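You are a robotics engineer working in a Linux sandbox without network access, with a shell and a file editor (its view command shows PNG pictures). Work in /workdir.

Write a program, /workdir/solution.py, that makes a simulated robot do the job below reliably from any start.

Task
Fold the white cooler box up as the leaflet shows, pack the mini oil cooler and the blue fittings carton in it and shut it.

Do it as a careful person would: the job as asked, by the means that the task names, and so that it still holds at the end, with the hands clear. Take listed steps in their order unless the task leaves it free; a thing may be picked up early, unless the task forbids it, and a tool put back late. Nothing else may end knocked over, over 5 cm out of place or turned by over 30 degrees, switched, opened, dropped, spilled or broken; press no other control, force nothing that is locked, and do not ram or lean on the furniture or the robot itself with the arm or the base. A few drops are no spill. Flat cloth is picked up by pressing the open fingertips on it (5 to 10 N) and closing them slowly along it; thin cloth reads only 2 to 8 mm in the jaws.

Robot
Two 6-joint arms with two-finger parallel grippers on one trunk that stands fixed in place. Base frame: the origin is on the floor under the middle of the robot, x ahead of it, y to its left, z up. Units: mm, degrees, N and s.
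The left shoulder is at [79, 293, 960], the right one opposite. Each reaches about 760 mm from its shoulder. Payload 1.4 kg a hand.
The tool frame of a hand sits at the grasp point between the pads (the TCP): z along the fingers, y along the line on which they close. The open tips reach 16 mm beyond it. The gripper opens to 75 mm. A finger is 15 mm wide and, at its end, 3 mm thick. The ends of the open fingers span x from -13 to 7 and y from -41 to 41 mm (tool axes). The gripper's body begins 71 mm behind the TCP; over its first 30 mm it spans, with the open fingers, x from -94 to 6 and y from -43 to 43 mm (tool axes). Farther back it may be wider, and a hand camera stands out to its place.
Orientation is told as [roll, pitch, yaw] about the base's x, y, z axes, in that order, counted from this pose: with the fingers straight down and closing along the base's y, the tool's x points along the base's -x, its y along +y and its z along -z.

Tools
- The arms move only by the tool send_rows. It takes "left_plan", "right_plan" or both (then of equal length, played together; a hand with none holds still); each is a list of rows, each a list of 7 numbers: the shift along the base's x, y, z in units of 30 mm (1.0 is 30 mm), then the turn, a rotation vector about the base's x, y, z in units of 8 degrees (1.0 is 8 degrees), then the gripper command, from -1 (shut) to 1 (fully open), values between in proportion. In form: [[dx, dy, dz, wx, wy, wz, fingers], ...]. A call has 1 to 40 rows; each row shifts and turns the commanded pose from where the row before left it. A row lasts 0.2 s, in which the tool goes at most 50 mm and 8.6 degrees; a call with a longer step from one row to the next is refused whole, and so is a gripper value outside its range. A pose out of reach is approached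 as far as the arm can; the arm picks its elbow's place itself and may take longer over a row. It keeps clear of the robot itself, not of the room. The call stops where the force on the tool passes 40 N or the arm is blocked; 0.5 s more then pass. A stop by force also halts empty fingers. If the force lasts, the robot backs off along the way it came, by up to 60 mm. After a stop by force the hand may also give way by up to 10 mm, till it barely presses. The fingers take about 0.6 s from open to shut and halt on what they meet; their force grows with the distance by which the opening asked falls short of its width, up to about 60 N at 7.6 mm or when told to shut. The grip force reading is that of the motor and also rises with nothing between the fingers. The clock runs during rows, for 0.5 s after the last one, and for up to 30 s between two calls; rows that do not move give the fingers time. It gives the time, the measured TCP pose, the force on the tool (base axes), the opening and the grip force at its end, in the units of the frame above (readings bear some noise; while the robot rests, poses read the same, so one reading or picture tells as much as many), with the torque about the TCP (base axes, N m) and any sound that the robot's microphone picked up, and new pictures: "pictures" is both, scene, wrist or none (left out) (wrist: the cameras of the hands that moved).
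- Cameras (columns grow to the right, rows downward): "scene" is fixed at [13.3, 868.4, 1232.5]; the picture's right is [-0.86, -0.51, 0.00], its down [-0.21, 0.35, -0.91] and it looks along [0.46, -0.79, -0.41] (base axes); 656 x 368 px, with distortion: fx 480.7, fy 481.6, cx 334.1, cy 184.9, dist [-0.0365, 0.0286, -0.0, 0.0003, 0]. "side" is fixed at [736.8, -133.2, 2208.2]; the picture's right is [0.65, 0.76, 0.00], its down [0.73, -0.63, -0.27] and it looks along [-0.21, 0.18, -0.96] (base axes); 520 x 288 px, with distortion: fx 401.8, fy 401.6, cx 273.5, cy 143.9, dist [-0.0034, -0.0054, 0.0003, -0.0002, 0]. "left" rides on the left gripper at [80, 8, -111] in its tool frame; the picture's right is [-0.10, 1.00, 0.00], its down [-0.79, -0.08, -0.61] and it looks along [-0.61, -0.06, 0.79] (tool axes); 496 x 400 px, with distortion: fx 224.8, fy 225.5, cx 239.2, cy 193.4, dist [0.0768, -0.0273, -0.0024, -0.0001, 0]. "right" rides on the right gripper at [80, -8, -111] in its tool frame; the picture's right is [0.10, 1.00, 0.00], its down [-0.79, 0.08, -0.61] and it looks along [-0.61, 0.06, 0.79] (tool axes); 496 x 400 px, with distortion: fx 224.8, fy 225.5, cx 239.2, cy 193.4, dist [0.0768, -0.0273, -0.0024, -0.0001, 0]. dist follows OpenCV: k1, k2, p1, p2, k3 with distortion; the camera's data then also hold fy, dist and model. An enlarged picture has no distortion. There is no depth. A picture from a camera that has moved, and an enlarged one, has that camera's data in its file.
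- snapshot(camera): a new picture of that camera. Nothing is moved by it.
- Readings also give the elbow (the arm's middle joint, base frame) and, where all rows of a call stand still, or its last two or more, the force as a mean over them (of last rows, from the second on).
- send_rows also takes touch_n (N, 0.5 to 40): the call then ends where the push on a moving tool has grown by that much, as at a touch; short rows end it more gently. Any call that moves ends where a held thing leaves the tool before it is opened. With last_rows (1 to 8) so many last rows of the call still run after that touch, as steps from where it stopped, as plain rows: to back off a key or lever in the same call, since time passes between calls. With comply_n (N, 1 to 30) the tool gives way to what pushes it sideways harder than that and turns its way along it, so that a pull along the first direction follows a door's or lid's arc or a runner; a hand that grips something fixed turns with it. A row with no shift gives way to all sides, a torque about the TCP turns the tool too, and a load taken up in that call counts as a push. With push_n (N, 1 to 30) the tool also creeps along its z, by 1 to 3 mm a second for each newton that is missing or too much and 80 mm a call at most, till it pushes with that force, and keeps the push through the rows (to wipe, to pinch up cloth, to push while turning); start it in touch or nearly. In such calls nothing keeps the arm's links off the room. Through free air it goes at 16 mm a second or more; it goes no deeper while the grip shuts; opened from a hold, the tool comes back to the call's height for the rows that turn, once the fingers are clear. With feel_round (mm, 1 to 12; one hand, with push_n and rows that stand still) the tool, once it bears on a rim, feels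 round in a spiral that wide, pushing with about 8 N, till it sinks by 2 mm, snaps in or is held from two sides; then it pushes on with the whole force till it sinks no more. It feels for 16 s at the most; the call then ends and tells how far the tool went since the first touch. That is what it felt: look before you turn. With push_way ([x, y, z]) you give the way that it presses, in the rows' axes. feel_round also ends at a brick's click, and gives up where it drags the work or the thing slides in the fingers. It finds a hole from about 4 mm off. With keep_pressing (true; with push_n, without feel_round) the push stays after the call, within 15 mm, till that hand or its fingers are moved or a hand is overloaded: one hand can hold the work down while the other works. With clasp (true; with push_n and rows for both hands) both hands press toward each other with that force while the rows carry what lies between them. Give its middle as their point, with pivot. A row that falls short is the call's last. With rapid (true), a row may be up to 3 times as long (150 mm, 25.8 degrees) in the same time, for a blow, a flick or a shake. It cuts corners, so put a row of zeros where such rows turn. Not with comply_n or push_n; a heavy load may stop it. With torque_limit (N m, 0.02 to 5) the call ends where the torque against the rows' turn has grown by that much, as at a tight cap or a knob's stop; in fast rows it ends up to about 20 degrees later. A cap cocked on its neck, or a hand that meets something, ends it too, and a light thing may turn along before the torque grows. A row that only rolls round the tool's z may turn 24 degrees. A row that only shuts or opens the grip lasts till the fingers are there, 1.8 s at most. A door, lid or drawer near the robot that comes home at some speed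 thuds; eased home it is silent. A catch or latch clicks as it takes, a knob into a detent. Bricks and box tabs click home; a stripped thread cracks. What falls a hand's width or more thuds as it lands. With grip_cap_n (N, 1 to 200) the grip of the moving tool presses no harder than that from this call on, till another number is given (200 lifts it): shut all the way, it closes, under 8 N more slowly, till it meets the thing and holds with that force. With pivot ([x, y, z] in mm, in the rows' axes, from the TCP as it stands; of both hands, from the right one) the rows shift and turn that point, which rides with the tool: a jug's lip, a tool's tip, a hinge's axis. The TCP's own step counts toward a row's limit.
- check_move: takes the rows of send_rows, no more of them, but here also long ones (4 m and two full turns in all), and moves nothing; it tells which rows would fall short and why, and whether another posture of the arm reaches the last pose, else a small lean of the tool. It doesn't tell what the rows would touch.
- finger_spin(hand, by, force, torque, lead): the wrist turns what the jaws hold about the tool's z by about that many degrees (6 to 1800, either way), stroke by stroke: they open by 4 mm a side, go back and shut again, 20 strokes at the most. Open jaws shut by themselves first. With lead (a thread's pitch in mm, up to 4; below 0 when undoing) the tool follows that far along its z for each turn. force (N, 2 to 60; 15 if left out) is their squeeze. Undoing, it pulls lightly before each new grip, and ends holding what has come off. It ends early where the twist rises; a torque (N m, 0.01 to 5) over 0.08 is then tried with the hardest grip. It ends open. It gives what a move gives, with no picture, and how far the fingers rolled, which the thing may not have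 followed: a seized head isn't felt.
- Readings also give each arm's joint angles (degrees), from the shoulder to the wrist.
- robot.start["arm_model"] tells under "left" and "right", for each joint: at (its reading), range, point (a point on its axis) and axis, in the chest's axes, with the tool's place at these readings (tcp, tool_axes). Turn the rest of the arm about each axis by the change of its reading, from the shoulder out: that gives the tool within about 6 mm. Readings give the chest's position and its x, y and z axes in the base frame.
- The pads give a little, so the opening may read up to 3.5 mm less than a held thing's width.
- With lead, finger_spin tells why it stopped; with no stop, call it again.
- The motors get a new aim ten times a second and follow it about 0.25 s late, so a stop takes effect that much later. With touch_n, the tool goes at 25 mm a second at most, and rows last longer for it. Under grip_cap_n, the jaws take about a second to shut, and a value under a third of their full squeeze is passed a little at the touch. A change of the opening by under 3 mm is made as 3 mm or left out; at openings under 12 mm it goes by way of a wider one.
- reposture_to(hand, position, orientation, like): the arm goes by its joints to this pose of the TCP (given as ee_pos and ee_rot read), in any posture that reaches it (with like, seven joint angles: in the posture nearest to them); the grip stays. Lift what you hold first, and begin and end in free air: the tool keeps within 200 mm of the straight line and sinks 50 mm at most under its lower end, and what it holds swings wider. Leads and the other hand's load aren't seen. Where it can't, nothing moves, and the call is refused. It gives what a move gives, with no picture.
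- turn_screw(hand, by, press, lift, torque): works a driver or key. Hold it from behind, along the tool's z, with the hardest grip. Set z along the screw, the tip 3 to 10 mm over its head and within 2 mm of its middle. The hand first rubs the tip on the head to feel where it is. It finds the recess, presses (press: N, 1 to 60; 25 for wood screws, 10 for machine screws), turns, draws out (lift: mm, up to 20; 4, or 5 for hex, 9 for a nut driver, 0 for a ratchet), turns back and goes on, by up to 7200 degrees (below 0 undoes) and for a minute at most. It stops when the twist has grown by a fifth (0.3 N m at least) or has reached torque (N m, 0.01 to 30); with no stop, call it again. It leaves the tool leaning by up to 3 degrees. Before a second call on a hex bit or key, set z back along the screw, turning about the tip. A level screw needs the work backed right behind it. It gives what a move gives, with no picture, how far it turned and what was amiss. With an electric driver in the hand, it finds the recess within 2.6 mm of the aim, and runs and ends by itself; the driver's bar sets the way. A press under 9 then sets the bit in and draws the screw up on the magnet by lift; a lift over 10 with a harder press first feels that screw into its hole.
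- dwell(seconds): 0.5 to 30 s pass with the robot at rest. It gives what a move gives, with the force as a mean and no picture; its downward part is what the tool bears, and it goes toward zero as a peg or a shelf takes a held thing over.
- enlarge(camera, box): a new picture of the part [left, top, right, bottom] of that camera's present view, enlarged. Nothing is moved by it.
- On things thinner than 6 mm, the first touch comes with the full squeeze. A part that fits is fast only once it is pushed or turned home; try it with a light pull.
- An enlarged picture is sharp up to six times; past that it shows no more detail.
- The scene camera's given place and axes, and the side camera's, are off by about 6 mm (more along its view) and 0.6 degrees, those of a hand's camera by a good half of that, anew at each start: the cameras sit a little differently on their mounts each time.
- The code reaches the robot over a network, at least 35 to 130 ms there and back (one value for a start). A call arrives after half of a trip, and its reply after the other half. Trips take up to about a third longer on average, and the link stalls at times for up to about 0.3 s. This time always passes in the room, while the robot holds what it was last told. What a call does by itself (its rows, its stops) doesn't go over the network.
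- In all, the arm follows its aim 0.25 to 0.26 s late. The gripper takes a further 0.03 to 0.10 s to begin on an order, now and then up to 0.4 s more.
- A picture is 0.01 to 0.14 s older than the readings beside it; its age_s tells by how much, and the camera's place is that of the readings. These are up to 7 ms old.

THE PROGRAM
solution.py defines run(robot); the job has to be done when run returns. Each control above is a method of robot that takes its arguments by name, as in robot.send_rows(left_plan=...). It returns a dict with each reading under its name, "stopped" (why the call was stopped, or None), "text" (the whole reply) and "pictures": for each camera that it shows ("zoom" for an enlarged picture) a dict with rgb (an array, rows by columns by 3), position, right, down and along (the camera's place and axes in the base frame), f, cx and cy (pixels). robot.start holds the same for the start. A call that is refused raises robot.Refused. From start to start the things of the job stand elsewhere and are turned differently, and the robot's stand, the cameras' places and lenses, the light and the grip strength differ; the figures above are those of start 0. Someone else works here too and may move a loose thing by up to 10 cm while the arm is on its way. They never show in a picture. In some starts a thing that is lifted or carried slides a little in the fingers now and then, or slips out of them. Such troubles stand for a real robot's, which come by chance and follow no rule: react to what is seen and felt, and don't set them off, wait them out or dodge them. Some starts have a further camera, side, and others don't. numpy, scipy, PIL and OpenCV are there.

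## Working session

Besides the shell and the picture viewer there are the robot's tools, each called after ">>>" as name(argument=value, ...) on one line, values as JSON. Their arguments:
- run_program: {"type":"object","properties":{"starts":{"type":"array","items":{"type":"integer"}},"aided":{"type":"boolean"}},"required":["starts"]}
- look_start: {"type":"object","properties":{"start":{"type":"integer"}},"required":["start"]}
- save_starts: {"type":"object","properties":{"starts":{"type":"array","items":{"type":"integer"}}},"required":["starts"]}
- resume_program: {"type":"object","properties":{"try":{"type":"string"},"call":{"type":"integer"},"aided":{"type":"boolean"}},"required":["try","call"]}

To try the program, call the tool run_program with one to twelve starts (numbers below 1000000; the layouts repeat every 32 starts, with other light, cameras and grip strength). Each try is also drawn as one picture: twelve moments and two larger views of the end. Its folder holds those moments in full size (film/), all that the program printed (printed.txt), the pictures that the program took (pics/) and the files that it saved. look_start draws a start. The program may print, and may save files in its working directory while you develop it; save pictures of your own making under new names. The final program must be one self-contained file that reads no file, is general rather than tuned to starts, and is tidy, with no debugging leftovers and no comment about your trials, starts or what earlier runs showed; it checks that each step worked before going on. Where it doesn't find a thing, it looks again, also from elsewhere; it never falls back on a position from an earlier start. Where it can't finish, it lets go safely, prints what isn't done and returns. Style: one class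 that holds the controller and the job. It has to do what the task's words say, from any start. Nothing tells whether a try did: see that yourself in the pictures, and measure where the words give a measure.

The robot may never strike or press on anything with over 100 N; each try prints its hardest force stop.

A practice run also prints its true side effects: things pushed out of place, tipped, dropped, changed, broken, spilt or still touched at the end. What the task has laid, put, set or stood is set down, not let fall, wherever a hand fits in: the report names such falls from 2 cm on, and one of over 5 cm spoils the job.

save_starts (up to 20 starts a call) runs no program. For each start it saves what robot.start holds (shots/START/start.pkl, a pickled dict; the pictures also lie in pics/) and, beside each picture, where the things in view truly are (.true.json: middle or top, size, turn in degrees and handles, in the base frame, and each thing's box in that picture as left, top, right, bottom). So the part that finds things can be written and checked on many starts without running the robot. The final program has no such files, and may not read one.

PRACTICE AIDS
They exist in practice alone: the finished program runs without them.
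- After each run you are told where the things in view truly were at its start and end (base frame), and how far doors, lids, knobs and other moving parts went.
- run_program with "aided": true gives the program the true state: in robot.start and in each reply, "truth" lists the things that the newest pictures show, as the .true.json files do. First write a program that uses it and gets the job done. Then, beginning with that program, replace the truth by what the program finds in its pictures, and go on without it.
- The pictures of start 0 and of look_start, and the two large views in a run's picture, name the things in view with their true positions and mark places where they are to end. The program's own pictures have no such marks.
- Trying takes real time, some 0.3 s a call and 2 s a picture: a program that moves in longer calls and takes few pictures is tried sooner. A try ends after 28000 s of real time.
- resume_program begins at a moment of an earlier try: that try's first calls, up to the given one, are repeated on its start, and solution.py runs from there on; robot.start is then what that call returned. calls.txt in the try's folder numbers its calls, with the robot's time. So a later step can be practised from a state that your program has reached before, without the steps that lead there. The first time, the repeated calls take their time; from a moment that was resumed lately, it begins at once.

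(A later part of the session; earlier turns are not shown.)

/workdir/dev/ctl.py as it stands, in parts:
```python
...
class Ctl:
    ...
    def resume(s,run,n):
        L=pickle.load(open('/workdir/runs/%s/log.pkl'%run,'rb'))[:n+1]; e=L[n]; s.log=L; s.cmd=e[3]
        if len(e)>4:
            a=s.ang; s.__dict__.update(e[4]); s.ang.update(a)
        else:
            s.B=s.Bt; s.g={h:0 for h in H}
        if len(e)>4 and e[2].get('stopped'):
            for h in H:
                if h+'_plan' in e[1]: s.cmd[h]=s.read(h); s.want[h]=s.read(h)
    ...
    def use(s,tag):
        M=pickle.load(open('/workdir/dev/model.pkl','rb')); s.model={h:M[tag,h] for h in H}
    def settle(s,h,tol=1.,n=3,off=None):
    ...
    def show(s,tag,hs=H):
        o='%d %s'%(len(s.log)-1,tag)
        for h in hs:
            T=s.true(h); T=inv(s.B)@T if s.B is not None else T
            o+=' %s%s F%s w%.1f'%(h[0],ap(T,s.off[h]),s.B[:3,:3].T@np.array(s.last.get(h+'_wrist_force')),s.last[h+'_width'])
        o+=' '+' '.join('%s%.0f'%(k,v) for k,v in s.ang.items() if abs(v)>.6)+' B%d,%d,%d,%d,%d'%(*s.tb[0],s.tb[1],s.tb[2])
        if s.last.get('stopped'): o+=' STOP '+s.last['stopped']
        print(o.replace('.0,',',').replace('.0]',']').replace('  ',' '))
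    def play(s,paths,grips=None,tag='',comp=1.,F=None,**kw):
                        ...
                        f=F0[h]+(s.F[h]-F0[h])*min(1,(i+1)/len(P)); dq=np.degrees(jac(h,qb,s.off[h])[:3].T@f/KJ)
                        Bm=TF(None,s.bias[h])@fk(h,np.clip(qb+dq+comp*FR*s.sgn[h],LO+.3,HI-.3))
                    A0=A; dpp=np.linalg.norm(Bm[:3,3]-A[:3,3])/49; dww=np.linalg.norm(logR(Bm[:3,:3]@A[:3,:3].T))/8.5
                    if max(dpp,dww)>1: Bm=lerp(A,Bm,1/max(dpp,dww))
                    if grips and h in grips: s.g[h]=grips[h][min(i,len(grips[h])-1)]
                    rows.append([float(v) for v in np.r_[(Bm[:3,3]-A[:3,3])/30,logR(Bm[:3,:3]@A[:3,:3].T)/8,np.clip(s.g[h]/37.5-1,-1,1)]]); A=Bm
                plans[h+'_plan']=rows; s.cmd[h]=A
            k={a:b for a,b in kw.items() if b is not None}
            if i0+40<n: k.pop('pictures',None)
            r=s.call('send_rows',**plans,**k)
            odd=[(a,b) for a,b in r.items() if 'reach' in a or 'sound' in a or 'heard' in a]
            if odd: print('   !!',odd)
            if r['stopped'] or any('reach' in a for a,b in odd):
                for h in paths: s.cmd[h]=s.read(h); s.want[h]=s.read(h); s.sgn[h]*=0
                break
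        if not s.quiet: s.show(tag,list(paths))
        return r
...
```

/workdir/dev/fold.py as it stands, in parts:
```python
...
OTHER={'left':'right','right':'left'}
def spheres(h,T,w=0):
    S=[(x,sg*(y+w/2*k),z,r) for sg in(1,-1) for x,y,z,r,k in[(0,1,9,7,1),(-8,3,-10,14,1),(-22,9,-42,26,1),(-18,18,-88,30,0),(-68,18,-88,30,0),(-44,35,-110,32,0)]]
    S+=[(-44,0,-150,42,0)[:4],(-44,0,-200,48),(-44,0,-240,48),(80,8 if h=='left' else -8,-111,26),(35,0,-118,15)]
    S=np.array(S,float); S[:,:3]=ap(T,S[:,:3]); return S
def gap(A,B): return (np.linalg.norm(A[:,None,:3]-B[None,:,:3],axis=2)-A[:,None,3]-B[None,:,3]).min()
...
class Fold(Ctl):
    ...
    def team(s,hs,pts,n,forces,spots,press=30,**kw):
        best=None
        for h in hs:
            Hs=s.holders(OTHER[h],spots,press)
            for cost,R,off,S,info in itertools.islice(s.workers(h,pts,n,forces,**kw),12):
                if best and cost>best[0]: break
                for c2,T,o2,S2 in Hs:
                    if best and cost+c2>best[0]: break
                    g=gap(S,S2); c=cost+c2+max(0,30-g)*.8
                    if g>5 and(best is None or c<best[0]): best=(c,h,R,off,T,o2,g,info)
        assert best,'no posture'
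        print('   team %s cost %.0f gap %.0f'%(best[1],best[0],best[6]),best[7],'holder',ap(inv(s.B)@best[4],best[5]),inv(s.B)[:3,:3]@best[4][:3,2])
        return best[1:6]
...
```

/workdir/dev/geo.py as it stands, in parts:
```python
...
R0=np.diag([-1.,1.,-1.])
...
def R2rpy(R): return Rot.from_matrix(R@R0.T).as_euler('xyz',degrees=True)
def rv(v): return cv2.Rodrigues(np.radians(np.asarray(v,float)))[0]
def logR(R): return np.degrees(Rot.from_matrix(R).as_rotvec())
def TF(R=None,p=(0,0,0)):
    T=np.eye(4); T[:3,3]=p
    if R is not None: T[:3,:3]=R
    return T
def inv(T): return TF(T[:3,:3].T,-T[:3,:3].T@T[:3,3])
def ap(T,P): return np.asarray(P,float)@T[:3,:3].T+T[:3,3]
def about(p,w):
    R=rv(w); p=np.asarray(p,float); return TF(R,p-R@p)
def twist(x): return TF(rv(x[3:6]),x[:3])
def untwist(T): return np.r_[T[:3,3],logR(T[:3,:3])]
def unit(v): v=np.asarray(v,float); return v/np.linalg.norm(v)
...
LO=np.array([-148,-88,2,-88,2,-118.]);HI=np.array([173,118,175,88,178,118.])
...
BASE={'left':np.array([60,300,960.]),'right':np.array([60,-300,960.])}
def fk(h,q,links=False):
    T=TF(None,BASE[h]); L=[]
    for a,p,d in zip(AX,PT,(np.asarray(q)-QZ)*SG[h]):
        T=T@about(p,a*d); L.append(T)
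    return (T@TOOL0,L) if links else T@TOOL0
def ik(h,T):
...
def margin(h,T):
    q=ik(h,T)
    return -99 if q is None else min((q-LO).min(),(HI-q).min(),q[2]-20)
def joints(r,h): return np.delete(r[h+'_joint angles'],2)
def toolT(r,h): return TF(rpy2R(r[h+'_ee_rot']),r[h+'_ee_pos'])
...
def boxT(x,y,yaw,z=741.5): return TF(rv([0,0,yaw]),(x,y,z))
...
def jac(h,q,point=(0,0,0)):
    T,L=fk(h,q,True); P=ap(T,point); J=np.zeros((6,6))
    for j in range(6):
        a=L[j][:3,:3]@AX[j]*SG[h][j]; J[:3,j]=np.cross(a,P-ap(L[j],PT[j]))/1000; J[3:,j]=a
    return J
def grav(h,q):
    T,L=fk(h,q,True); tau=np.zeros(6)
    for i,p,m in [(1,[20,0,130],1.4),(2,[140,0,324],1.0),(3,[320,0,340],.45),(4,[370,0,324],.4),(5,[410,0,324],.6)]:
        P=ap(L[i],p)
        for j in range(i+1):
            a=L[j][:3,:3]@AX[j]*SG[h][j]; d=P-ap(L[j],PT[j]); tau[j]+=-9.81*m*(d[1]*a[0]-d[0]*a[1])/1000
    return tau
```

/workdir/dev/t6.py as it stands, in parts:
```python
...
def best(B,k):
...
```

```bash
cd /workdir; cat > dev/t7.py <<'E'
import sys,pickle,re; sys.path.insert(0,'/workdir/dev')
from fold import *
O=pickle.load(open('/workdir/runs/022_start10/cm.pkl','rb')); D=[]
for P,w,m,r in O:
    f={h:r.get(h+' hand would fall short') for h in H}
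    if f[OTHER[m]]: continue
    if not f[m]: D.append(({h:P[h][39] for h in H},w,0)); continue
    k=int(re.match(r'row (\d+)',f[m]).group(1))
    if k<4 or 'other arm' not in f[m]: continue
    D.append(({h:P[h][k-1] for h in H},w,1)); D.append(({h:P[h][k-2] for h in H},w,0))
print(len(D),sum(d[2] for d in D))
Y=np.array([d[2] for d in D])
g=np.array([gap(spheres('left',T['left'],w['left']),spheres('right',T['right'],w['right'])) for T,w,y in D])
print('old',np.percentile(g[Y==1],[0,10,50,90,97,100]))
FR_={h:np.array([[T[h]]+fk(h,ik(h,T[h]),True)[1][2:5] for T,w,y in D]) for h in H}; W={h:np.array([w[h] for T,w,y in D]) for h in H}
# frame, x,y,z,r, mirrored, follows finger
S=np.array([[0,0,2,5,12,1,1],[0,-10,5,-18,20,1,1],[0,-22,10,-45,28,1,1],[0,-15,22,-85,32,1,0],[0,-70,22,-85,32,1,0],[0,-44,40,-105,32,1,0],[0,-44,0,-135,42,0,0],[0,80,0,-111,28,0,0],[0,35,0,-118,18,0,0],
 [3,339,0,324,48,0,0],[2,339,0,380,45,0,0],[2,300,0,385,45,0,0],[2,265,0,324,48,0,0],[1,210,0,324,45,0,0],[1,150,0,324,45,0,0],[1,90,0,320,45,0,0]],float)
def sph(S,h):
    A=[]
    for f,x,y,z,r,m,k in S:
        for sg in((1,-1) if m else(1,)):
            p=np.c_[np.full(len(Y),x),sg*(y+k*W[h]/2),np.full(len(Y),z),np.ones(len(Y))]
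            A.append(np.c_[np.einsum('nij,nj->ni',FR_[h][:,int(f)],p)[:,:3],np.full(len(Y),r)])
    return np.stack(A,1)
def gaps(S,soft=0):
    A,B=sph(S,'left'),sph(S,'right'); d=(np.linalg.norm(A[:,:,None,:3]-B[:,None,:,:3],axis=3)-A[:,:,None,3]-B[:,None,:,3]).reshape(len(Y),-1)
    m=d.min(1); return m-soft*np.log(np.exp(-(d-m[:,None])/soft).sum(1)) if soft else m
g=gaps(S); print('new',np.percentile(g[Y==1],[0,10,50,90,97,100]))
S0=S.copy()
def f(x):
    S=S0.copy(); S[:,1:5]+=x.reshape(-1,4); g=gaps(S,1.)
    return np.r_[np.where(Y==1,np.maximum(g+1,0)*2,np.minimum(g-1,0)),x*.12]
r=least_squares(f,np.zeros(len(S)*4),loss='soft_l1',f_scale=5,max_nfev=40); S[:,1:5]+=r.x.reshape(-1,4); g=gaps(S)
print(S.round().astype(int).tolist()); print('fit hit',np.percentile(g[Y==1],[0,10,50,90,97,100]),'free',np.percentile(g[Y==0],[0,3,10,50]))
E
time python3 dev/t7.py
```

```text
413 167
old [-53.  -36.7  -9.   16.7  29.9  50.1]
new [-58.1 -41.9 -23.1  -8.5  -1.2  10.4]
[[0, -9, 13, 0, 5, 1, 1], [0, -11, 43, -37, 9, 1, 1], [0, -18, -5, -44, 3, 1, 1], [0, 7, 40, -83, 4, 1, 0], [0, -91, 33, -64, 9, 1, 0], [0, -39, 39, -118, 9, 1, 0], [0, -39, -3, -153, 29, 0, 0], [0, 92, -1, -126, 9, 0, 0], [0, 30, 6, -108, 4, 0, 0], [3, 332, 0, 324, 33, 0, 0], [2, 344, -4, 390, 34, 0, 0], [2, 299, -3, 385, 32, 0, 0], [2, 269, 0, 326, 52, 0, 0], [1, 215, -4, 334, 49, 0, 0], [1, 151, 5, 328, 39, 0, 0], [1, 82, 2, 319, 41, 0, 0]]
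fit hit [-17.5  -9.3  -3.7   0.5   1.9  19.9] free [-10.4  -6.1  -2.9   2.5]
real	1m15.591s
user	1m4.432s
sys	0m14.091s
```

```bash
cd /workdir
cat > dev/job.py <<'E'
import itertools
from geo import *
H=('left','right'); OTHER={'left':'right','right':'left'}; UP=np.array([0,0,1.]); Z3=np.zeros(3); TIP=np.array([0,0,16.])
KJ=np.array([80,80,80,18,11,10.]); FR=np.array([.25,.85,.55,.55,.5,.4]); TABLE=740.
HINGE={'RS':(None,(91.5,0),(1,0)),'LS':(None,(-91.5,0),(-1,0)),
 'RF':('RS',(115,-68.2),(0,-1)),'RB':('RS',(115,68.2),(0,1)),'LF':('LS',(-115,-68.2),(0,-1)),'LB':('LS',(-115,68.2),(0,1)),
 'FW':(None,(0,-71.6),(0,-1)),'WT':('FW',(0,-116.7),(0,-1)),'IW':('WT',(0,-123.5),(0,-1)),
 'BW':(None,(0,71.5),(0,1)),'LID':('BW',(0,116.5),(0,1)),'RW':('LID',(87.1,195),(1,0)),'LW':('LID',(-87.1,195),(-1,0)),'TK':('LID',(0,249.7),(0,1))}
def mirror(P): return [(-x,y) for x,y in P[::-1]]
def both(P): return P+mirror(P)
SHAPE={None:both([(91.5,-71.6),(91.5,71.5)]),'RS':[(91.5,-68.6),(136.5,-68.6),(136.5,68.6),(91.5,68.6)],
 'RF':[(95,-127),(124.4,-127),(134.4,-107),(134.4,-68.2),(95,-68.2)],'RB':[(95,68.2),(134.4,68.2),(134.4,101),(124.3,120.4),(95,120.4)],
 'FW':both([(92.9,-116.7),(92.9,-71.6)]),'WT':both([(88.4,-123.5),(88.4,-116.7)]),'IW':both([(85.4,-166.6),(88.3,-123.5)]),
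 'BW':both([(92.9,71.5),(92.9,116.5)]),'LID':both([(87.2,116.5),(87.2,249.7)]),'TK':both([(81.5,249.7),(70,286)]),
 'RW':[(87.1,123.3),(94.4,124.7),(100.2,128.3),(109,137.3),(116.3,148.7),(123.8,163.5),(123.8,228.2),(87.1,243)]}
for k in('S','F','B','W'): SHAPE['L'+k]=mirror(SHAPE['R'+k])
def panel(n,ang):
    if n is None: return np.eye(4)
    par,p,u=HINGE[n]; return panel(par,ang)@about((*p,0),np.cross((*u,0),UP)*ang.get(n,0))
def rim(P,step):
    P=np.array(P,float); return np.vstack([np.linspace(a,b,int(np.linalg.norm(b-a)/step)+1,endpoint=False) for a,b in zip(P,np.roll(P,-1,0))])
RIM={n:np.pad(rim(P,12),((0,0),(0,1))) for n,P in SHAPE.items()}
def cloud(ang,names=SHAPE): return np.vstack([ap(panel(n,ang),RIM[n]) for n in names])
def cs(a): return np.cos(np.radians(a)),np.sin(np.radians(a))
def lerp(A,B,s): return TF(rv(logR(B[:3,:3]@A[:3,:3].T)*s)@A[:3,:3],A[:3,3]*(1-s)+B[:3,3]*s)
def frame(z,x):
    z=unit(z); x=unit(x-z*(z@x)); return np.c_[x,np.cross(z,x),z]
def pose(p,R,off=TIP): return TF(R,np.asarray(p,float)-R@off)
def dist(A,B): return np.sqrt(np.maximum((A*A).sum(1)[:,None]+(B*B).sum(1)-2*A@B.T,0))
def corner(R,d):
    C=np.array([(x,y,15.5) for x in(5.5,-4) for y in(2.5,-2.5)]); k=C@R.T@d; wt=np.exp((k-k.max())/.7); return wt@C/wt.sum()
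FINGER=np.array([(0,2,5,9),(-10,5,-18,16),(-22,10,-45,23)]); PALM=np.array([(x,y,z,27) for x,u,z in((-15,22,-85),(-70,22,-85),(-44,40,-105)) for y in(u,-u)]+[(-44,0,-135,38),(82,0,-113,24),(35,0,-118,14)])
LINKS=[(4,(339,0,324),43),(3,(339,0,380),40),(3,(300,0,385),40),(3,(265,0,324),50),(2,(210,0,324),46),(2,(150,0,324),41),(2,(90,0,320),41)]
def spheres(h,q,w):
    T,L=fk(h,q,True); S=np.vstack([FINGER+(0,w/2,0,0),(FINGER+(0,w/2,0,0))*(1,-1,1,1),PALM]); S[:,:3]=ap(T,S[:,:3])
    return np.vstack([S]+[np.r_[ap(L[i],p),r] for i,p,r in LINKS])
def gap(A,B): return (dist(A[:,:3],B[:,:3])-A[:,None,3]-B[:,3]).min()
def off_platform(S): return (np.hypot(np.maximum(S[:,0]-160,0),np.maximum(S[:,2]-845,0))-S[:,3]).min()
def skin(w):
    E=np.vstack([np.linspace(a,b,7) for a,b in(((6.5,3,16),(6.5,21,-50)),((-5,3,16),(-75,10,-55)),((0,3,16),(-35,18,-55)))])+(0,w/2,0)
    E=np.vstack([E,[(x,y,z) for x in(6,-27,-60,-94) for y,z in((15,-71),(45,-71),(67,-95))],[(104,8,-115),(82,20,-95),(-44,50,-160),(6,0,-160),(-94,0,-160)]])
    return np.vstack([E,E*(1,-1,1)])
def loaded(h,q,off,F): return q+np.degrees(jac(h,q,off)[:3].T@F/KJ)
def slack(q): return min((q-LO).min(),(HI-q).min(),q[2]-18)
def above(h,T,dz):
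    p=ap(T,TIP)+UP*dz; ax=unit(np.cross(p-BASE[h],UP))
    for a in range(0,60,3):
        A=pose(p,rv(ax*a)@T[:3,:3]); q=ik(h,A)
        if q is not None and q[2]>34 and q[3]>-84: return A
    return TF(None,UP*dz)@T
PARK={h:pose((370,sg*320,900),R0) for h,sg in(('left',1),('right',-1))}
class Trouble(Exception): pass
class Key:
    """A wanted tool pose, with the force that its point `off` is to exert, the opening and the least number of rows."""
    def __init__(s,T,F=Z3,w=0,off=TIP,rows=1): s.T,s.F,s.w,s.off,s.rows=T,np.array(F,float),w,np.array(off,float),rows
    def but(s,**kw): return Key(**{**s.__dict__,'rows':1,**kw})
def between(a,b,t): return Key(lerp(a.T,b.T,t),a.F+(b.F-a.F)*t,a.w+(b.w-a.w)*t,a.off+(b.off-a.off)*t)
def room(h,keys):
    """spheres that the arm takes up at these keys, or None if one is out of reach"""
    S=[]
    Q=[ik(h,k.T) for k in keys]
    if any(q is None or slack(q)<4 or q[2]<30 for q in Q): return None
    for k,q in zip(keys,Q):
        S.append(spheres(h,q,k.w))
        if k.F.any():
            q=loaded(h,q,k.off,k.F)
            if slack(q)<1.5: return None
            S.append(spheres(h,q,k.w))
    S=np.vstack(S); return S if off_platform(S)>3 else None
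class Job:
    def __init__(s,robot):
        s.robot=robot; s.last=dict(robot.start)
        s.cmd={h:toolT(s.last,h) for h in H}; s.bias={h:np.zeros(6) for h in H}; s.sgn={h:np.zeros(6) for h in H}
        s.key={h:Key(s.true(h),w=s.last[h+'_width']) for h in H}; s.holder=None
    def call(s,name,**kw):
        r=getattr(s.robot,name)(**kw); s.last.update(r); return r
    def P(s,p): return ap(s.B,p)
    def V(s,v): return s.B[:3,:3]@np.asarray(v,float)
    def tip(s,h): return ap(inv(s.B)@s.true(h),s.key[h].off)
    # ---- motion
    def command(s,h,k):
        q=ik(h,s.raw(h,k.T)); q0=ik(h,s.raw(h,s.key[h].T))
        if q is None: raise Trouble('a pose is out of reach')
        if q0 is not None: s.sgn[h]=np.clip(s.sgn[h]+(q-q0)/.15,-1,1)
        s.key[h]=k
        return fk(h,np.clip(loaded(h,q,k.off,k.F)+FR*s.sgn[h]+s.bias[h],LO+.4,HI-.4))
    def play(s,plans,**kw):
        """plans: hand -> one key per row"""
        n=max(map(len,plans.values())); rows={h:[] for h in plans}
        for i in range(n):
            C={h:s.command(h,K[min(i,len(K)-1)]) for h,K in plans.items()}
            D={h:np.r_[(C[h][:3,3]-s.cmd[h][:3,3])/30,logR(C[h][:3,:3]@s.cmd[h][:3,:3].T)/8] for h in C}
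            m=max(1,int(np.ceil(max(max(np.linalg.norm(d[:3])/1.64,np.linalg.norm(d[3:])/1.06) for d in D.values()))))
            for h in C: rows[h]+=[[*map(float,D[h]/m),float(np.clip(s.key[h].w/37.5-1,-1,1))]]*m; s.cmd[h]=C[h]
        for i in range(0,len(rows[h]),40):
            r=s.call('send_rows',**{h+'_plan':R[i:i+40] for h,R in rows.items()},**kw)
            short=[k+str(v) for k,v in r.items() if 'out of reach' in k]
            if r['stopped'] or short: raise Trouble(r['stopped'] or short[0])
    def rows(s,h,keys,step=30.):
        a=s.key[h]; out=[]
        for b in keys:
            n=max(b.rows,int(np.ceil(max(np.linalg.norm(b.T[:3,3]-a.T[:3,3])/step,np.linalg.norm(logR(b.T[:3,:3]@a.T[:3,:3].T))/7))))
            out+=[between(a,b,(i+1)/n) for i in range(n)]; a=b
        return out
    def move(s,h,*keys,**kw):
        """the other hand, if it holds the box down, bears half of the sideways load"""
        plans={h:s.rows(h,keys)}
        if s.holder==OTHER[h]:
            k=s.key[s.holder]; plans[s.holder]=[k.but(F=np.r_[-.45*a.F[:2],k.F[2]]) for a in plans[h]]
        s.play(plans,**kw)
    def settle(s,h,tol=1.5,tries=2):
        for i in range(tries):
            k=s.key[h]
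            if np.linalg.norm(ap(k.T,k.off)-ap(s.true(h),k.off))<tol: break
            s.bias[h]=s.bias[h]+.8*(ik(h,s.raw(h,k.T))-joints(s.last,h)); s.play({h:[k]})
    def rise(s,*hands,z=75):
        plans={}
        for h in hands:
            k=s.key[h]; dz=TABLE+z-ap(k.T,TIP)[2]
            keys=([k.but(F=Z3,rows=2)] if k.F.any() else [])+([k.but(T=above(h,k.T,dz),F=Z3)] if dz>3 else [])
            if keys: plans[h]=s.rows(h,keys)
            if s.holder==h: s.holder=None
        if plans: s.play(plans)
    def sweep(s,start,goal):
        Q={h:(ik(h,start[h].T),ik(h,goal.get(h,start[h]).T)) for h in H}; n=1
        while True:
            J={h:np.linspace(a,b,n+1) for h,(a,b) in Q.items()}; P={h:[fk(h,q) for q in J[h]] for h in goal}
            if all(np.linalg.norm(a[:3,3]-b[:3,3])<46 and np.linalg.norm(logR(a[:3,:3]@b[:3,:3].T))<8 for p in P.values() for a,b in zip(p,p[1:])): break
            n+=1+n//8
        plans={}
        for h in goal:
            z=np.array([ap(T,TIP)[2] for T in P[h]]); lift=np.maximum(0,np.linspace(z[0],z[-1],n+1)-z)
            plans[h]=[goal[h].but(T=TF(None,UP*d)@T) for T,d in zip(P[h][1:],lift[1:])]
        S=[[spheres(h,J[h][i],max(start[h].w,goal.get(h,start[h]).w)) for h in H] for i in range(1,n+1)]
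        return plans,min(min(gap(a,b),off_platform(a)+10,off_platform(b)+10) for a,b in S)
    def goto(s,goal):
        """through free air, by way of the parking places where the hands would meet"""
        park={h:goal[h].but(T=PARK[h]) for h in goal}; best=None
        routes=[[goal]]+[[{h:park[h]},{OTHER[h]:goal[OTHER[h]]},{h:goal[h]}] for h in goal if len(goal)>1]+[[park,goal]]
        for route in routes:
            at=dict(s.key); legs=[]; clear=999
            for leg in route:
                plans,c=s.sweep(at,leg); legs.append(plans); clear=min(clear,c); at.update(leg)
            if best is None or clear>best[0]+3: best=(clear,legs)
            if clear>6: break
        for h in goal: s.bias[h]=s.bias[h]*0
        for plans in best[1]: s.play(plans)
    # ---- choosing postures
    def holds(s,h,spots,press,obstacles):
        out=[]; E=skin(0)
        for i,p in enumerate(spots):
            p=s.P(np.r_[p,1.5]); d=p-BASE[h]; az=np.degrees(np.arctan2(d[1],d[0]))
            for lean,daz,roll in itertools.product((8,20,32,44,54),(0,-30,30,-60,60),(0,-45,45,-90,90)):
                d=np.r_[cs(az+daz),0]; R=frame(d*cs(lean)[1]-UP*cs(lean)[0],-d)@rv([0,0,roll]); off=corner(R,-UP)
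                k=Key(pose(p,R,off),-press*UP,0,off); W=ap(k.T,E)
                if (W[:,2]-TABLE+.3*(E[:,2]-16)).min()<-4 or(len(obstacles) and dist(W,obstacles).min()<14): continue
                S=room(h,[k])
                if S is not None: out.append((i*4+lean*.15+abs(daz)*.05+abs(roll)*.02,k,S))
        return sorted(out,key=lambda c:c[0])
    def team(s,options,spots,press,sweeps=()):
        """options: (cost, hand, function giving keys). Puts the holder down and the worker over its first key."""
        C=np.vstack([cloud(s.ang),*sweeps]); obstacles=s.P(C[C[:,2]>8]); holds={}; best=None; seen=0
        for cost,h,make in sorted(options,key=lambda c:c[0]):
            if best and cost>best[0]-2: break
            keys=make(); S=room(h,keys)
            if S is None: continue
            o=OTHER[h]
            if o not in holds:
                holds[o]=s.holds(o,spots,press,obstacles); k=s.key[o]
                if s.holder==o and min(np.linalg.norm(s.tip(o)[:2]-p) for p in spots)<20 and(not len(obstacles) or dist(ap(k.T,skin(0)),obstacles).min()>12):
                    holds[o].insert(0,(-4,k,room(o,[k])))
            for c2,k,S2 in holds[o]:
                if best and cost+c2>best[0]: break
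                g=gap(S,S2); c=cost+c2+max(0,20-g)*.8
                if g>0 and(best is None or c<best[0]): best=(c,h,keys,k,g,make)
        if best is None: raise Trouble('no posture for both hands')
        c,h,keys,k,g,make=best; o=OTHER[h]; s.note('team %s cost %.0f gap %.0f'%(h,c,g),getattr(make,'info',''),'holder',ap(inv(s.B)@k.T,k.off),s.B[:3,:3].T@k.T[:3,2]*10)
        hover=keys[0].but(T=above(h,keys[0].T,max(0,TABLE+70-ap(keys[0].T,TIP)[2])))
        if k is s.key[o]:
            s.rise(h); s.goto({h:hover}); s.play({o:[k.but(F=-press*UP)]})
        else:
            s.rise(*H); s.goto({h:hover,o:k.but(T=above(o,k.T,70),F=Z3)})
            s.move(o,k.but(T=TF(None,UP*8)@k.T,F=Z3),k.but(F=-8*UP,rows=2),k.but(rows=2)); s.holder=o
        return h,make
    def pushes(s,n,e,track,lean,w=30,along=(0,),hands=H,most=45):
        """options to push with the pad of the outer finger; track(a): list of (point, force, rows) in the box frame"""
        out=[]
        for h,lam,b,sg,a in itertools.product(hands,(7,11,15,20,25,32,40),(0,10,-10,20,-20,28,-28),(1,-1),along):
            def make(lam=lam,b=b,sg=sg,a=a):
                N,E=s.V(n),s.V(e); R=frame(-UP+np.tan(np.radians(lam))*N+np.tan(np.radians(b))*E,sg*E); wd=max(w,min(75,560/lam))
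                off=np.array([corner(R,-UP)[0],-np.sign(R[:,1]@N)*wd/2,15])
                return [Key(pose(s.P(p),R,off),s.V(F),wd,off,rows) for p,F,rows in track(a)]
            make.info=(lam,b,sg,a)
            if lam<=most: out.append((abs(np.log(lam/lean))*14+abs(b)*.2+abs(a)*.08,h,make))
        return out
    # ---- folds
    def crease(s,name,L,M,over,spots,along,press=29,dwell=4):
        par,p,u=HINGE[name]; u=np.array((*u,0.)); e=np.cross(u,UP); p=np.array((*p,0.)); Ft=M/L*1000; Fr=min(3.3*Ft,23); r=L*.64
        def track(a):
            pt=lambda x,z:p+e*a+u*x+UP*z; F=lambda x,z:u*x+UP*z
            def face(b,f=1,r=r):
                c,sn=cs(b); return pt(r*c+2*sn,r*sn-2*c),F(-sn,c)*f*M/r*1000
            c,sn=cs(40)
            return [(pt(L+12,12),Z3,1),(pt(L+12,-.5),F(0,-7),3),(pt(L,-.5),F(-6,-7),3),(pt(L,-.5),F(-Fr,-6),3),(pt(L,-.5),F(-Fr,Ft),2),
                    (pt(L*c,L*sn-1),F(-.65*Fr,-.3*Ft),4),(*face(75),4),(*face(110),3),(*face(min(over,140)),3),(*face(over,1.3),3),
                    (*face(130,.6),2),(*face(95,0),2),(*face(60,0),2),(pt(L*.9,L+12),Z3,1)]
        sweeps=[cloud({**s.ang,name:b},[n for n in HINGE if name in(n,HINGE[n][0])]) for b in(45,90,115,over)]
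        h,make=s.team(s.pushes(-u,e,track,22,along=along),spots,press,sweeps)
        for attempt in range(3):
            s.look(h); keys=make(); s.move(h,keys[0]); s.settle(h)
            s.move(h,*keys[1:4]); s.show('edge',h); s.move(h,*keys[4:7]); s.look(h); s.show('lifted',h)
            if s.ang[name]>40: break
            s.rise(h)
        else: raise Trouble('the flap did not lift')
        s.move(h,*keys[7:10]); s.call('dwell',seconds=dwell); s.show('over',h)
        s.move(h,*keys[10:]); s.look(h); s.show('done',h)
    def slide(s,goal,press=13):
        B0=s.B; mid=TF(None,(0,55,0)); Bs=[lerp(B0@mid,goal@mid,t)@inv(mid) for t in np.linspace(0,1,5)]; best=None
        spots=[(sg*x,y) for sg in(1,-1) for x,y in((115,0),(115,-95),(115,92),(105,195),(50,-145),(45,267),(55,94))]
        def keys(h,p):
            P=[ap(B,(*p,1.5)) for B in Bs]; out=[]
            if min(q[0] for q in P)<s.edge+15: return
            for lean in(12,24,36,48):
                out=[]
                for i,q in enumerate(P):
                    d=unit((q-BASE[h])*(1,1,0)); R=frame(d*cs(lean)[1]-UP*cs(lean)[0],-d)@rv([0,0,45 if h=='right' else -45]); off=corner(R,-UP)
                    v=P[min(i+1,4)]-P[max(i-1,0)]; out.append(Key(pose(q,R,off),press*(.41*v/(np.linalg.norm(v)+3)-UP),0,off,3))
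                S=room(h,out)
                if S is not None: return lean,out,S.reshape(5,-1,4)
        K={h:{p:k for p in spots if(k:=keys(h,p))} for h in H}
        for(a,A),(b,B) in itertools.product(K['left'].items(),K['right'].items()):
            d=np.linalg.norm(np.subtract(a,b)); g=min(gap(x,y) for x,y in zip(A[2],B[2])); c=A[0]+B[0]-min(d,300)*.3+max(0,30-g)
            if d>180 and g>0 and(best is None or c<best[0]): best=(c,{'left':A[1],'right':B[1]},a,b)
        if best is None: raise Trouble('no way to slide the blank')
        K=best[1]; s.note('slide',best[0],best[2:]); s.rise(*H); s.goto({h:K[h][0].but(T=above(h,K[h][0].T,60),F=Z3) for h in H})
        s.play({h:s.rows(h,[K[h][0].but(T=TF(None,UP*8)@K[h][0].T,F=Z3,rows=3),K[h][0].but(F=-press*UP,rows=3)],99) for h in H})
        n=int(max(np.linalg.norm(K[h][4].T[:3,3]-K[h][0].T[:3,3]) for h in H)/45)+1
        s.play({h:s.rows(h,[K[h][0].but(rows=2)]+[k.but(rows=n) for k in K[h][1:]]+[K[h][4].but(F=-press*UP)],99) for h in H})
        s.B=goal; s.rise(*H); s.look(*H); s.show('slid')
E
cat > dev/aid.py <<'E'
"""dev subclass: truth instead of perception, offline arm model, logging"""
import pickle,copy
from job import *
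import ctl
np.set_printoptions(precision=1,suppress=True,linewidth=200)
class Aid(Job):
    def __init__(s,robot,tag='10'):
        M=pickle.load(open('/workdir/dev/model.pkl','rb')); s.model={h:M[tag,h] for h in H}; s.tang={}; s.log=[('start',{},robot.start,{})]
        super().__init__(robot); s.see(robot.start); s.look(); s.edge=245
    def see(s,r):
        o=type('o',(),{})(); o.ang=s.tang; ctl.Ctl.see(o,r)
        if hasattr(o,'Bt'): s.Bt,s.tb=o.Bt,o.tb
        if 'truth' in r: s.T=o.T
    def look(s,*h): s.B=s.Bt; s.ang={n:s.tang.get(n,0) for n in HINGE}
    def true(s,h,T=None):
        X=s.model[h]; q=joints(s.last,h) if T is None else ik(h,T)
        return T if q is None else twist(X[3])@fk(h,q+X[0]+X[1]*grav(h,q))
    def raw(s,h,T):
        X=s.model[h]; q=ik(h,inv(twist(X[3]))@T)
        return T if q is None else fk(h,q-X[0]-X[1]*grav(h,q))
    def call(s,name,**kw):
        r=super().call(name,**kw); s.see(r)
        for k,v in r.items():
            if 'sound' in k or 'heard' in k: print('   SOUND',k,v)
        s.log.append((name,kw,r,copy.deepcopy({k:getattr(s,k) for k in('cmd','bias','sgn','key','holder','B','tang')}))); return r
    def resume(s,run,n):
        s.log=pickle.load(open('/workdir/runs/%s/log.pkl'%run,'rb'))[:n+1]; t=s.tang; s.__dict__.update(copy.deepcopy(s.log[n][3])); s.tang.update(t); s.look()
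    def save(s): pickle.dump(s.log,open('log.pkl','wb'))
    def note(s,*a): print('  ',*a)
    def show(s,tag,*hs):
        o='%d t%.0f %s'%(len(s.log)-1,s.last['time'],tag)
        for h in hs: o+=' %s%s F%s w%.0f'%(h[0],s.tip(h),(-s.B[:3,:3].T@np.array(s.last[h+'_wrist_force'])).round(),s.last[h+'_width'])
        o+=' '+' '.join('%s%.0f'%(k,v) for k,v in s.tang.items() if abs(v)>1.5)+' B%d,%d,%d,%d,%d'%(*s.tb[0],s.tb[1],s.tb[2])
        print(' '.join(o.replace('.0,',',').replace('. ',' ').replace('.]',']').split()))
E
cat > solution.py <<'E'
import sys; sys.path.insert(0,'/workdir/dev')
from aid import *
def run(robot):
    s=Aid(robot)
    try:
        G=boxT(410,70,8)
        for i in range(3):
            e=untwist(inv(s.B)@G)
            if np.linalg.norm(e[:2])<12 and abs(e[5])<4: break
            s.slide(lerp(s.B,G,min(1,45/abs(e[5]))))
        s.crease('RS',45,.23,140,[(-20,0),(-50,0),(-20,-30),(-50,-30)],(0,25,-25))
        s.crease('LS',45,.23,140,[(10,0),(30,0),(10,-30)],(0,25,-25))
    finally: s.save()
E
cat > dev/dry.py <<'E'
"""kinematic dry run: python3 dev/dry.py START [RUN CALL]"""
import sys,pickle,json,glob,runpy,os,copy,time
sys.path.insert(0,'/workdir/dev')
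from geo import *
import aid
class Dry:
    class Refused(Exception): pass
    def __init__(s,n):
        s.start=pickle.load(open(f'/workdir/shots/{n}/start.pkl','rb')); T={}
        for f in glob.glob(f'/workdir/shots/{n}/pics/*.true.json'):
            for t in json.load(open(f))['things']: T[t['name']]=t
        s.start['truth']=list(T.values())
        if len(sys.argv)>2:
            for e in pickle.load(open(f'/workdir/runs/{sys.argv[2]}/log.pkl','rb'))[:int(sys.argv[3])+1]: s.start.update(e[2])
        s.T={h:toolT(s.start,h) for h in('left','right')}; s.w={'left':75.,'right':75.}; s.n=0; s.t=0
        if len(sys.argv)>2: s.T=copy.deepcopy(e[3]['cmd'])
    def reply(s):
        r={k:v for k,v in s.start.items() if k not in('arm_model','pictures')}; s.n+=1; r['time']=s.t; r['stopped']=None
        for h,T in s.T.items():
            r[h+'_ee_pos']=T[:3,3].tolist(); r[h+'_ee_rot']=R2rpy(T[:3,:3]).tolist(); r[h+'_width']=s.w[h]
            q=ik(h,T); r[h+'_joint angles']=np.insert(q if q is not None else np.zeros(6),2,0).tolist()
        return r
    def send_rows(s,**k):
        for h in [h for h in s.T if h+'_plan' in k]:
            assert 1<=len(k[h+'_plan'])<=40; worst=99; n=len(k[h+'_plan'])
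            for r in k[h+'_plan']:
                r=np.array(r); assert np.linalg.norm(r[:3])*30<=50 and np.linalg.norm(r[3:6])*8<=8.6,r
                s.T[h]=TF(rv(r[3:6]*8)@s.T[h][:3,:3],s.T[h][:3,3]+30*r[:3]); s.w[h]=(r[6]+1)*37.5; m=margin(h,s.T[h])
                if m<worst: worst=m; q=ik(h,s.T[h])
            if worst<.5: print('### call',s.n+1,h,'margin',round(worst,1),q,s.T[h][:3,3])
        s.t+=n*.2+.6; return s.reply()
    def dwell(s,seconds): s.t+=seconds; return s.reply()
    def snapshot(s,camera): return s.reply()
FAKE=eval(os.environ.get('ANG','{}'))
def look(s,*h):
    if not hasattr(s,'B'): s.B=s.Bt
    s.ang={n:s.tang.get(n,0) for n in aid.HINGE}; s.ang.update(FAKE)
aid.Aid.look=look; aid.Aid.show=lambda *a:None; aid.Aid.settle=lambda *a,**k:None
os.makedirs('/tmp/dry',exist_ok=True); os.chdir('/tmp/dry'); t=time.time()
rb=Dry(int(sys.argv[1])); runpy.run_path('/workdir/solution.py')['run'](rb); print('dry ok',rb.n,'calls, sim %.0f s, cpu %.0f s'%(rb.t,time.time()-t))
E
ANG="dict(RS=80,LS=80)" python3 dev/dry.py 10
```

```text
   slide -66.0 ((-105, 195), (115, -95))
### call 2 left margin -0.3 [13.3 82.5 19.7 68.3 89.8 40.9] [552.9 159.8 701.2]
   slide -66.0 ((45, 267), (50, -145))
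   team left cost 16 gap 20 (15, 20, 1, -25) holder [-20.    0.    1.5] [ 2.6  2.2 -9.4]
   team right cost 14 gap 19 (20, 0, -1, -25) holder [10.  -0.   1.5] [-1.3 -6.8 -7.2]
dry ok 25 calls, sim 67 s, cpu 15 s
```

>>> run_program(starts=[10], aided=true)

```text
start 10: the program crashed; ended at 41 s after 14 calls; force stops 1, the hardest at 40 N; side effects: none; picture: runs/023_start10/film.png
truly, at the start (base frame, mm): white cooler box middle [433.0, -16.0, 741.0], turned -72.0 degrees; mini oil cooler middle [583.0, -263.0, 753.0], turned 40.0 degrees; white cooler box inside top [435.0, -15.0, 743.0], turned -72.0 degrees; blue fittings carton middle [413.0, -254.0, 753.0], turned 122.0 degrees; folded blue t-shirt middle [482.0, 516.0, 769.0], turned -89.0 degrees; folded blue t-shirt middle [490.0, 507.0, 749.0], turned -91.0 degrees; white cooler box right front ear middle [377.0, -154.0, 741.0], turned to -0.0 degrees (shut 90.0, open 0.0); white cooler box inner wall middle [295.0, -61.0, 741.0], turned to 0.0 degrees (shut 90.0, open 0.0); white cooler box wall top middle [319.0, -53.0, 741.0], turned to -0.0 degrees (shut 90.0, open 0.0); white cooler box right side middle [469.0, -124.0, 741.0], turned to 0.0 degrees (shut 90.0, open 0.0); white cooler box front wall middle [344.0, -45.0, 741.0], turned to -0.0 degrees (shut 90.0, open 0.0); white cooler box left side middle [397.0, 93.0, 741.0], turned to 0.0 degrees (shut 90.0, open 0.0); white cooler box left back ear middle [486.0, 122.0, 741.0], turned to 0.0 degrees (shut 90.0, open 0.0); white cooler box left front ear middle [306.0, 62.0, 741.0], turned to -0.0 degrees (shut 90.0, open 0.0); white cooler box right back ear middle [558.0, -94.0, 741.0], turned to 0.0 degrees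 (shut 90.0, open 0.0); white cooler box left lid wing middle [577.0, 142.0, 741.0], turned to 0.0 degrees (shut 90.0, open 0.0)
truly, at the end (base frame, mm): white cooler box middle [401.0, 70.0, 741.0], turned -2.0 degrees; mini oil cooler middle [583.0, -263.0, 753.0], turned 40.0 degrees; white cooler box inside top [401.0, 72.0, 743.0], turned -2.0 degrees; blue fittings carton middle [413.0, -254.0, 753.0], turned 122.0 degrees; white cooler box left side middle [287.0, 73.0, 742.0], turned to 0.2 degrees (shut 90.0, open 0.0); white cooler box right side middle [515.0, 67.0, 742.0], turned to 0.1 degrees (shut 90.0, open 0.0); white cooler box right back ear middle [517.0, 160.0, 742.0], turned to 0.0 degrees (shut 90.0, open 0.0); white cooler box front wall middle [398.0, -24.0, 742.0], turned to 0.3 degrees (shut 90.0, open 0.0); white cooler box left front ear middle [284.0, -24.0, 742.0], turned to 0.2 degrees (shut 90.0, open 0.0); white cooler box back wall middle [403.0, 164.0, 741.0], turned to 0.0 degrees (shut 90.0, open 0.0); white cooler box left back ear middle [290.0, 167.0, 742.0], turned to 0.2 degrees (shut 90.0, open 0.0); white cooler box wall top middle [397.0, -50.0, 742.0], turned to 0.0 degrees (shut 90.0, open 0.0); white cooler box right front ear middle [512.0, -30.0, 742.0], turned to 0.2 degrees (shut 90.0, open 0.0); white cooler box inner wall middle [397.0, -76.0, 742.0], turned to 0.1 degrees (shut 90.0, open 0.0); white cooler box right lid wing middle [510.0, 253.0, 742.0], turned to 0.0 degrees (shut 90.0, open 0.0); white cooler box lid middle [406.0, 253.0, 742.0], turned to 0.0 degrees (shut 90.0, open 0.0)
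truly, parts that move: white cooler box right front ear turns from 90 (shut) to 0 (open) degrees: -0 at the start, -0.1 to 0.2 on the way, 0.2 at the end; white cooler box inner wall turns from 90 (shut) to 0 (open) degrees: 0 at the start, 0 to 0.3 on the way, 0.1 at the end; white cooler box wall top turns from 90 (shut) to 0 (open) degrees: -0 at the start, -0.2 to -0 on the way, 0 at the end; white cooler box right side turns from 90 (shut) to 0 (open) degrees: 0 at the start, -0.1 to 0.1 on the way, 0.1 at the end; white cooler box front wall turns from 90 (shut) to 0 (open) degrees: -0 at the start, -0.2 to 0.3 on the way, 0.3 at the end; white cooler box left side turns from 90 (shut) to 0 (open) degrees: 0 at the start, 0 to 0.2 on the way, 0.2 at the end; white cooler box left back ear turns from 90 (shut) to 0 (open) degrees: 0 at the start, 0 to 0.2 on the way, 0.2 at the end; white cooler box left front ear turns from 90 (shut) to 0 (open) degrees: -0 at the start, -0 to 0.2 on the way, 0.2 at the end
   slide -66.0 ((-105, 195), (115, -95))
4 t13 slid B411,27,742,-40,0
   slide -66.0 ((-45, 267), (50, -145))
8 t23 slid B398,66,742,-5,0
   slide -66.0 ((105, 195), (50, -145))
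12 t32 slid B402,70,742,-1,0
   team left cost 24 gap 23 (11, 20, 1, -25) holder [-50.   -0.    1.5] [ 2.   2.7 -9.4]
Traceback (most recent call last):
  File "solution.py", line 11, in run
    s.crease('RS',45,.23,140,[(-20,0),(-50,0),(-20,-30),(-50,-30)],(0,25,-25))
    ~~~~~~~~^^^^^^^^^^^^^^^^^^^^^^^^^^^^^^^^^^^^^^^^^^^^^^^^^^^^^^^^^^^^^^^^^^
  File "/workdir/dev/job.py", line 208, in crease
    h,make=s.team(s.pushes(-u,e,track,22,along=along),spots,press,sweeps)
           ~~~~~~^^^^^^^^^^^^^^^^^^^^^^^^^^^^^^^^^^^^^^^^^^^^^^^^^^^^^^^^
  File "/workdir/dev/job.py", line 183, in team
    s.move(o,k.but(T=TF(None,UP*8)@k.T,F=Z3),k.but(F=-8*UP,rows=2),k.but(rows=2)); s.holder=o
    ~~~~~~^^^^^^^^^^^^^^^^^^^^^^^^^^^^^^^^^^^^^^^^^^^^^^^^^^^^^^^^^^^^^^^^^^^^^^^
  File "/workdir/dev/job.py", line 110, in move
    s.play(plans,**kw)
    ~~~~~~^^^^^^^^^^^^
  File "/workdir/dev/job.py", line 98, in play
    if r['stopped'] or short: raise Trouble(r['stopped'] or short[0])
                              ^^^^^^^^^^^^^^^^^^^^^^^^^^^^^^^^^^^^^^^
job.Trouble: stopped in row 5 (right hand): the force on the tool passed its limit at 40 N (the readings are from after the stop); the commanded pose is now the measured one
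```

```bash
cd /workdir; cat > dev/lg.py <<'E'
import sys,pickle; sys.path.insert(0,'/workdir/dev')
from aid import *
run,a,b=sys.argv[1],int(sys.argv[2]),int(sys.argv[3]); hs=[{'l':'left','r':'right'}[c] for c in (sys.argv[4] if len(sys.argv)>4 else 'lr')]
L=pickle.load(open(f'/workdir/runs/{run}/log.pkl','rb'))
class R: start=L[0][2]
d=Aid(R)
for i,e in enumerate(L[:b+1]):
    r=e[2]; d.see(r); d.last.update(r)
    if i<max(a,1): continue
    st=e[3]; B=d.Bt; o='%d %s'%(i,e[0][:5])
    for h in hs:
        k=st['key'][h]
        o+=' %s%s want%s F%s FF%s w%.0f'%(h[0],ap(inv(B)@d.true(h),k.off).round(),ap(inv(B)@k.T,k.off).round(),(-B[:3,:3].T@np.array(d.last[h+'_wrist_force'])).round(),(B[:3,:3].T@k.F).round(),d.last[h+'_width'])
    print(' '.join(o.replace('. ',' ').replace('.]',']').split()),' '.join('%s%.0f'%(k,v) for k,v in d.tang.items() if abs(v)>1.5),d.tb[0],d.tb[1])
E
python3 dev/lg.py 023_start10 1 14
```

```text
1 send_ l[-103 197 67] want[-105 195 61] F[2 2 0] FF[0 0 0] w0 r[113 -97 60] want[115 -95 61] F[-0 -1 0] FF[0 0 0] w0  [433.0, -16.0, 741.0] -72.0
2 send_ l[-106 191 1] want[-105 195 1] F[ 0 1 -13] FF[ 0 0 -13] w0 r[ 115 -103 1] want[115 -95 1] F[ -1 1 -17] FF[ 0 0 -13] w0  [433.0, -16.0, 742.0] -72.0
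3 send_ l[-125 188 0] want[-144 177 1] F[-1 -1 -5] FF[ 0 0 -13] w0 r[115 -99 -0] want[138 -53 1] F[ 2 5 -18] FF[ 0 0 -13] w0  [409.0, 26.0, 742.0] -40.0
4 send_ l[-143 173 74] want[-144 176 73] F[-1 -1 0] FF[0 0 0] w0 r[136 -57 74] want[137 -56 73] F[ 0 -0 1] FF[0 0 0] w0  [411.0, 27.0, 742.0] -40.0
5 send_ l[-48 266 60] want[-45 267 61] F[ 3 2 -0] FF[0 0 0] w0 r[ 49 -143 60] want[ 50 -145 61] F[-0 -2 0] FF[0 0 0] w0  [411.0, 27.0, 742.0] -40.0
6 send_ l[-51 265 0] want[-46 267 1] F[ 1 1 -18] FF[ 0 0 -13] w0 r[ 46 -152 1] want[ 51 -145 1] F[ -1 3 -20] FF[ 0 0 -13] w0  [411.0, 27.0, 742.0] -40.0
7 send_ l[-66 263 1] want[-81 258 1] F[-3 -2 -7] FF[ 0 0 -13] w0 r[ 49 -150 0] want[ 90 -129 1] F[ 2 1 -16] FF[ 0 0 -13] w0  [396.0, 65.0, 742.0] -5.0
8 send_ l[-81 257 75] want[-80 257 73] F[1 0 1] FF[0 0 0] w0 r[ 87 -130 73] want[ 87 -131 73] F[ 0 -0 1] FF[0 0 0] w0  [398.0, 66.0, 742.0] -5.0
9 send_ l[101 198 63] want[105 195 61] F[2 0 1] FF[0 0 0] w0 r[ 48 -144 60] want[ 50 -145 61] F[-2 -1 -0] FF[0 0 0] w0  [398.0, 66.0, 742.0] -5.0
10 send_ l[ 96 197 0] want[105 195 1] F[ 1 -1 -17] FF[ 0 0 -13] w0 r[ 44 -151 -0] want[ 50 -145 1] F[ 1 1 -17] FF[ 0 0 -13] w0  [398.0, 66.0, 742.0] -5.0
11 send_ l[ 95 201 1] want[ 79 212 1] F[-3 1 -9] FF[ 0 0 -13] w0 r[ 46 -150 0] want[ 84 -132 1] F[ 5 2 -16] FF[ 0 0 -13] w0  [400.0, 69.0, 742.0] -2.0
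12 send_ l[ 79 209 74] want[ 79 210 73] F[0 1 0] FF[0 0 0] w0 r[ 80 -135 73] want[ 81 -135 73] F[-0 -0 1] FF[0 0 0] w0  [402.0, 70.0, 742.0] -1.0
13 send_ l[148 26 67] want[148 25 63] F[-2 0 0] FF[0 0 0] w51 r[-52 0 71] want[-50 0 72] F[-0 -0 1] FF[0 0 0] w0  [402.0, 70.0, 742.0] -1.0
14 send_ l[150 28 67] want[150 26 63] F[-0 -0 0] FF[0 0 0] w51 r[-52 -3 4] want[-49 0 2] F[ 0 -0 -0] FF[ 0 0 -29] w0  [401.0, 70.0, 741.0] -2.0
```

```bash
cd /workdir; python3 - <<'E'
import sys,pickle; sys.path.insert(0,'/workdir/dev')
from aid import *
L=pickle.load(open('runs/023_start10/log.pkl','rb'))
for i in(2,3,7,11):
  e=L[i]; r=e[2]; print(i,len(e[1]['left_plan']),r['time'],r['text'][:0],[k for k in r if not k.startswith(('left_','right_'))])
  for h in H:
    qc=ik(h,e[3]['cmd'][h]); q=joints(r,h); J=jac(h,q); W=np.linalg.solve(J.T,KJ*np.radians(qc-q))
    print('  ',h,'q',q,'dq',qc-q,'W',W[:3],W[3:].round(2),'read',-np.array(r[h+'_wrist_force']),-np.array(r[h+'_moment']))
print(L[3][2]['text'][:1500])
E
```

```text
2 6 5.7  ['stopped', 'text', 'time', "left joints allow a turn about the tool's z of", "right joints allow a turn about the tool's z of", 'chest position', 'chest axes', 'truth', 'pictures']
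   left q [13.2 80.  25.5 64.7 89.9 40.8] dq [ 0.1  6.1 -0.1  0.9  2.  -0.3] W [163.7 -38.6  -3.6] [ 9.7 39.9 -4.9] read [  0.8  -0.1 -13.2] [ 0.1 -0.   0. ]
   right q [ 19.   33.1 116.9  21.   88.7  38.9] dq [ 0.   4.   2.  -1.4  1.6 -0.1] W [  0.3   0.4 -18.7] [ 0.4 -0.3 -0. ] read [  0.8   1.1 -17.3] [ 0.  -0.1  0. ]
3 23 11.1  ['stopped', 'text', 'time', "left joints allow a turn about the tool's z of", "right joints allow a turn about the tool's z of", 'chest position', 'chest axes', 'truth', 'pictures']
   left q [  2.4  34.9 114.9  15.8  88.7  38.8] dq [-0.4  1.5  2.3  4.9  2.3 -0.8] W [-7.   1.9 -2.7] [ 0.1 -0.2  0.1] read [-1.  -0.2 -5.1] [ 0.1  0.1 -0. ]
   right q [20.6 52.6 80.4 47.2 88.9 39.3] dq [ 0.4  5.   0.8 -9.1  2.6  0.9] W [  6.8   4.4 -22.2] [-0.  -0.2  0.1] read [  5.2   2.7 -17.9] [ 0.  -0.1 -0. ]
7 23 21.8  ['stopped', 'text', 'time', "left joints allow a turn about the tool's z of", "right joints allow a turn about the tool's z of", 'chest position', 'chest axes', 'truth', 'pictures']
   left q [-12.   23.1 135.    8.4  90.   37.8] dq [-0.5  1.4  1.6  3.9  0.9 -1.1] W [-3.3  2.5 -3.4] [-0.5  0.4 -0.1] read [-3.4 -1.6 -6.8] [0.1 0.1 0.1]
   right q [24.6 54.  77.5 47.5 87.7 39.7] dq [ 0.3  5.2  0.6 -7.9  3.8  0.5] W [ 10.5   6.2 -21.3] [-0.6  0.9  0.3] read [  2.6   0.9 -16.5] [ 0.  -0.1 -0.1]
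11 11 30.3  ['stopped', 'text', 'time', "left joints allow a turn about the tool's z of", "right joints allow a turn about the tool's z of", 'chest position', 'chest axes', 'truth', 'pictures']
   left q [-0.4 46.1 93.6 26.3 87.9 40.2] dq [-1.1  2.8  1.8  4.5  4.2 -1.4] W [ 0.8  3.6 -6.1] [ 0.   1.5 -0.1] read [-3.1  1.6 -8.8] [ 0.1 -0.  -0. ]
   right q [25.  55.9 73.6 48.8 88.2 39.7] dq [-0.3  5.3  0.9 -7.4  3.3  0.6] W [  9.9   4.  -20.7] [-0.2  0.8  0.2] read [  4.8   1.7 -15.9] [-0.  -0.1  0. ]
time: 11.1
left_ee_pos: [430.9, 252.8, 754.5]
left_ee_rot: [-10.2, -10.4, 37.2]
left_wrist_force: [1.0, 0.2, 5.1]
left_moment: [-0.06, -0.08, 0.02]
left_width: 0.0
left_grip_force: 41.8
left_joint angles: [2.4, 34.9, 0.0, 114.9, 15.8, 88.7, 38.8]
left_elbow: [231.1, 292.9, 1177.0]
right_ee_pos: [437.5, -125.1, 757.8]
right_ee_rot: [0.7, 0.8, -18.7]
right_wrist_force: [-5.2, -2.7, 17.9]
right_moment: [-0.02, 0.06, 0.04]
right_width: 0.0
right_grip_force: 41.7
right_joint angles: [20.6, 52.6, 0.0, 80.4, 47.2, 88.9, 39.3]
right_elbow: [275.0, -219.0, 1120.0]
left joints allow a turn about the tool's z of: [160.0, -80.0]
right joints allow a turn about the tool's z of: [70.0, -160.0]
chest position: [-0.3, 0.0, 960.2]
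chest axes: [[1.0, 0.0001, 0.0004], [-0.0001, 1.0, 0.0], [-0.0004, 0.0, 1.0]]
```

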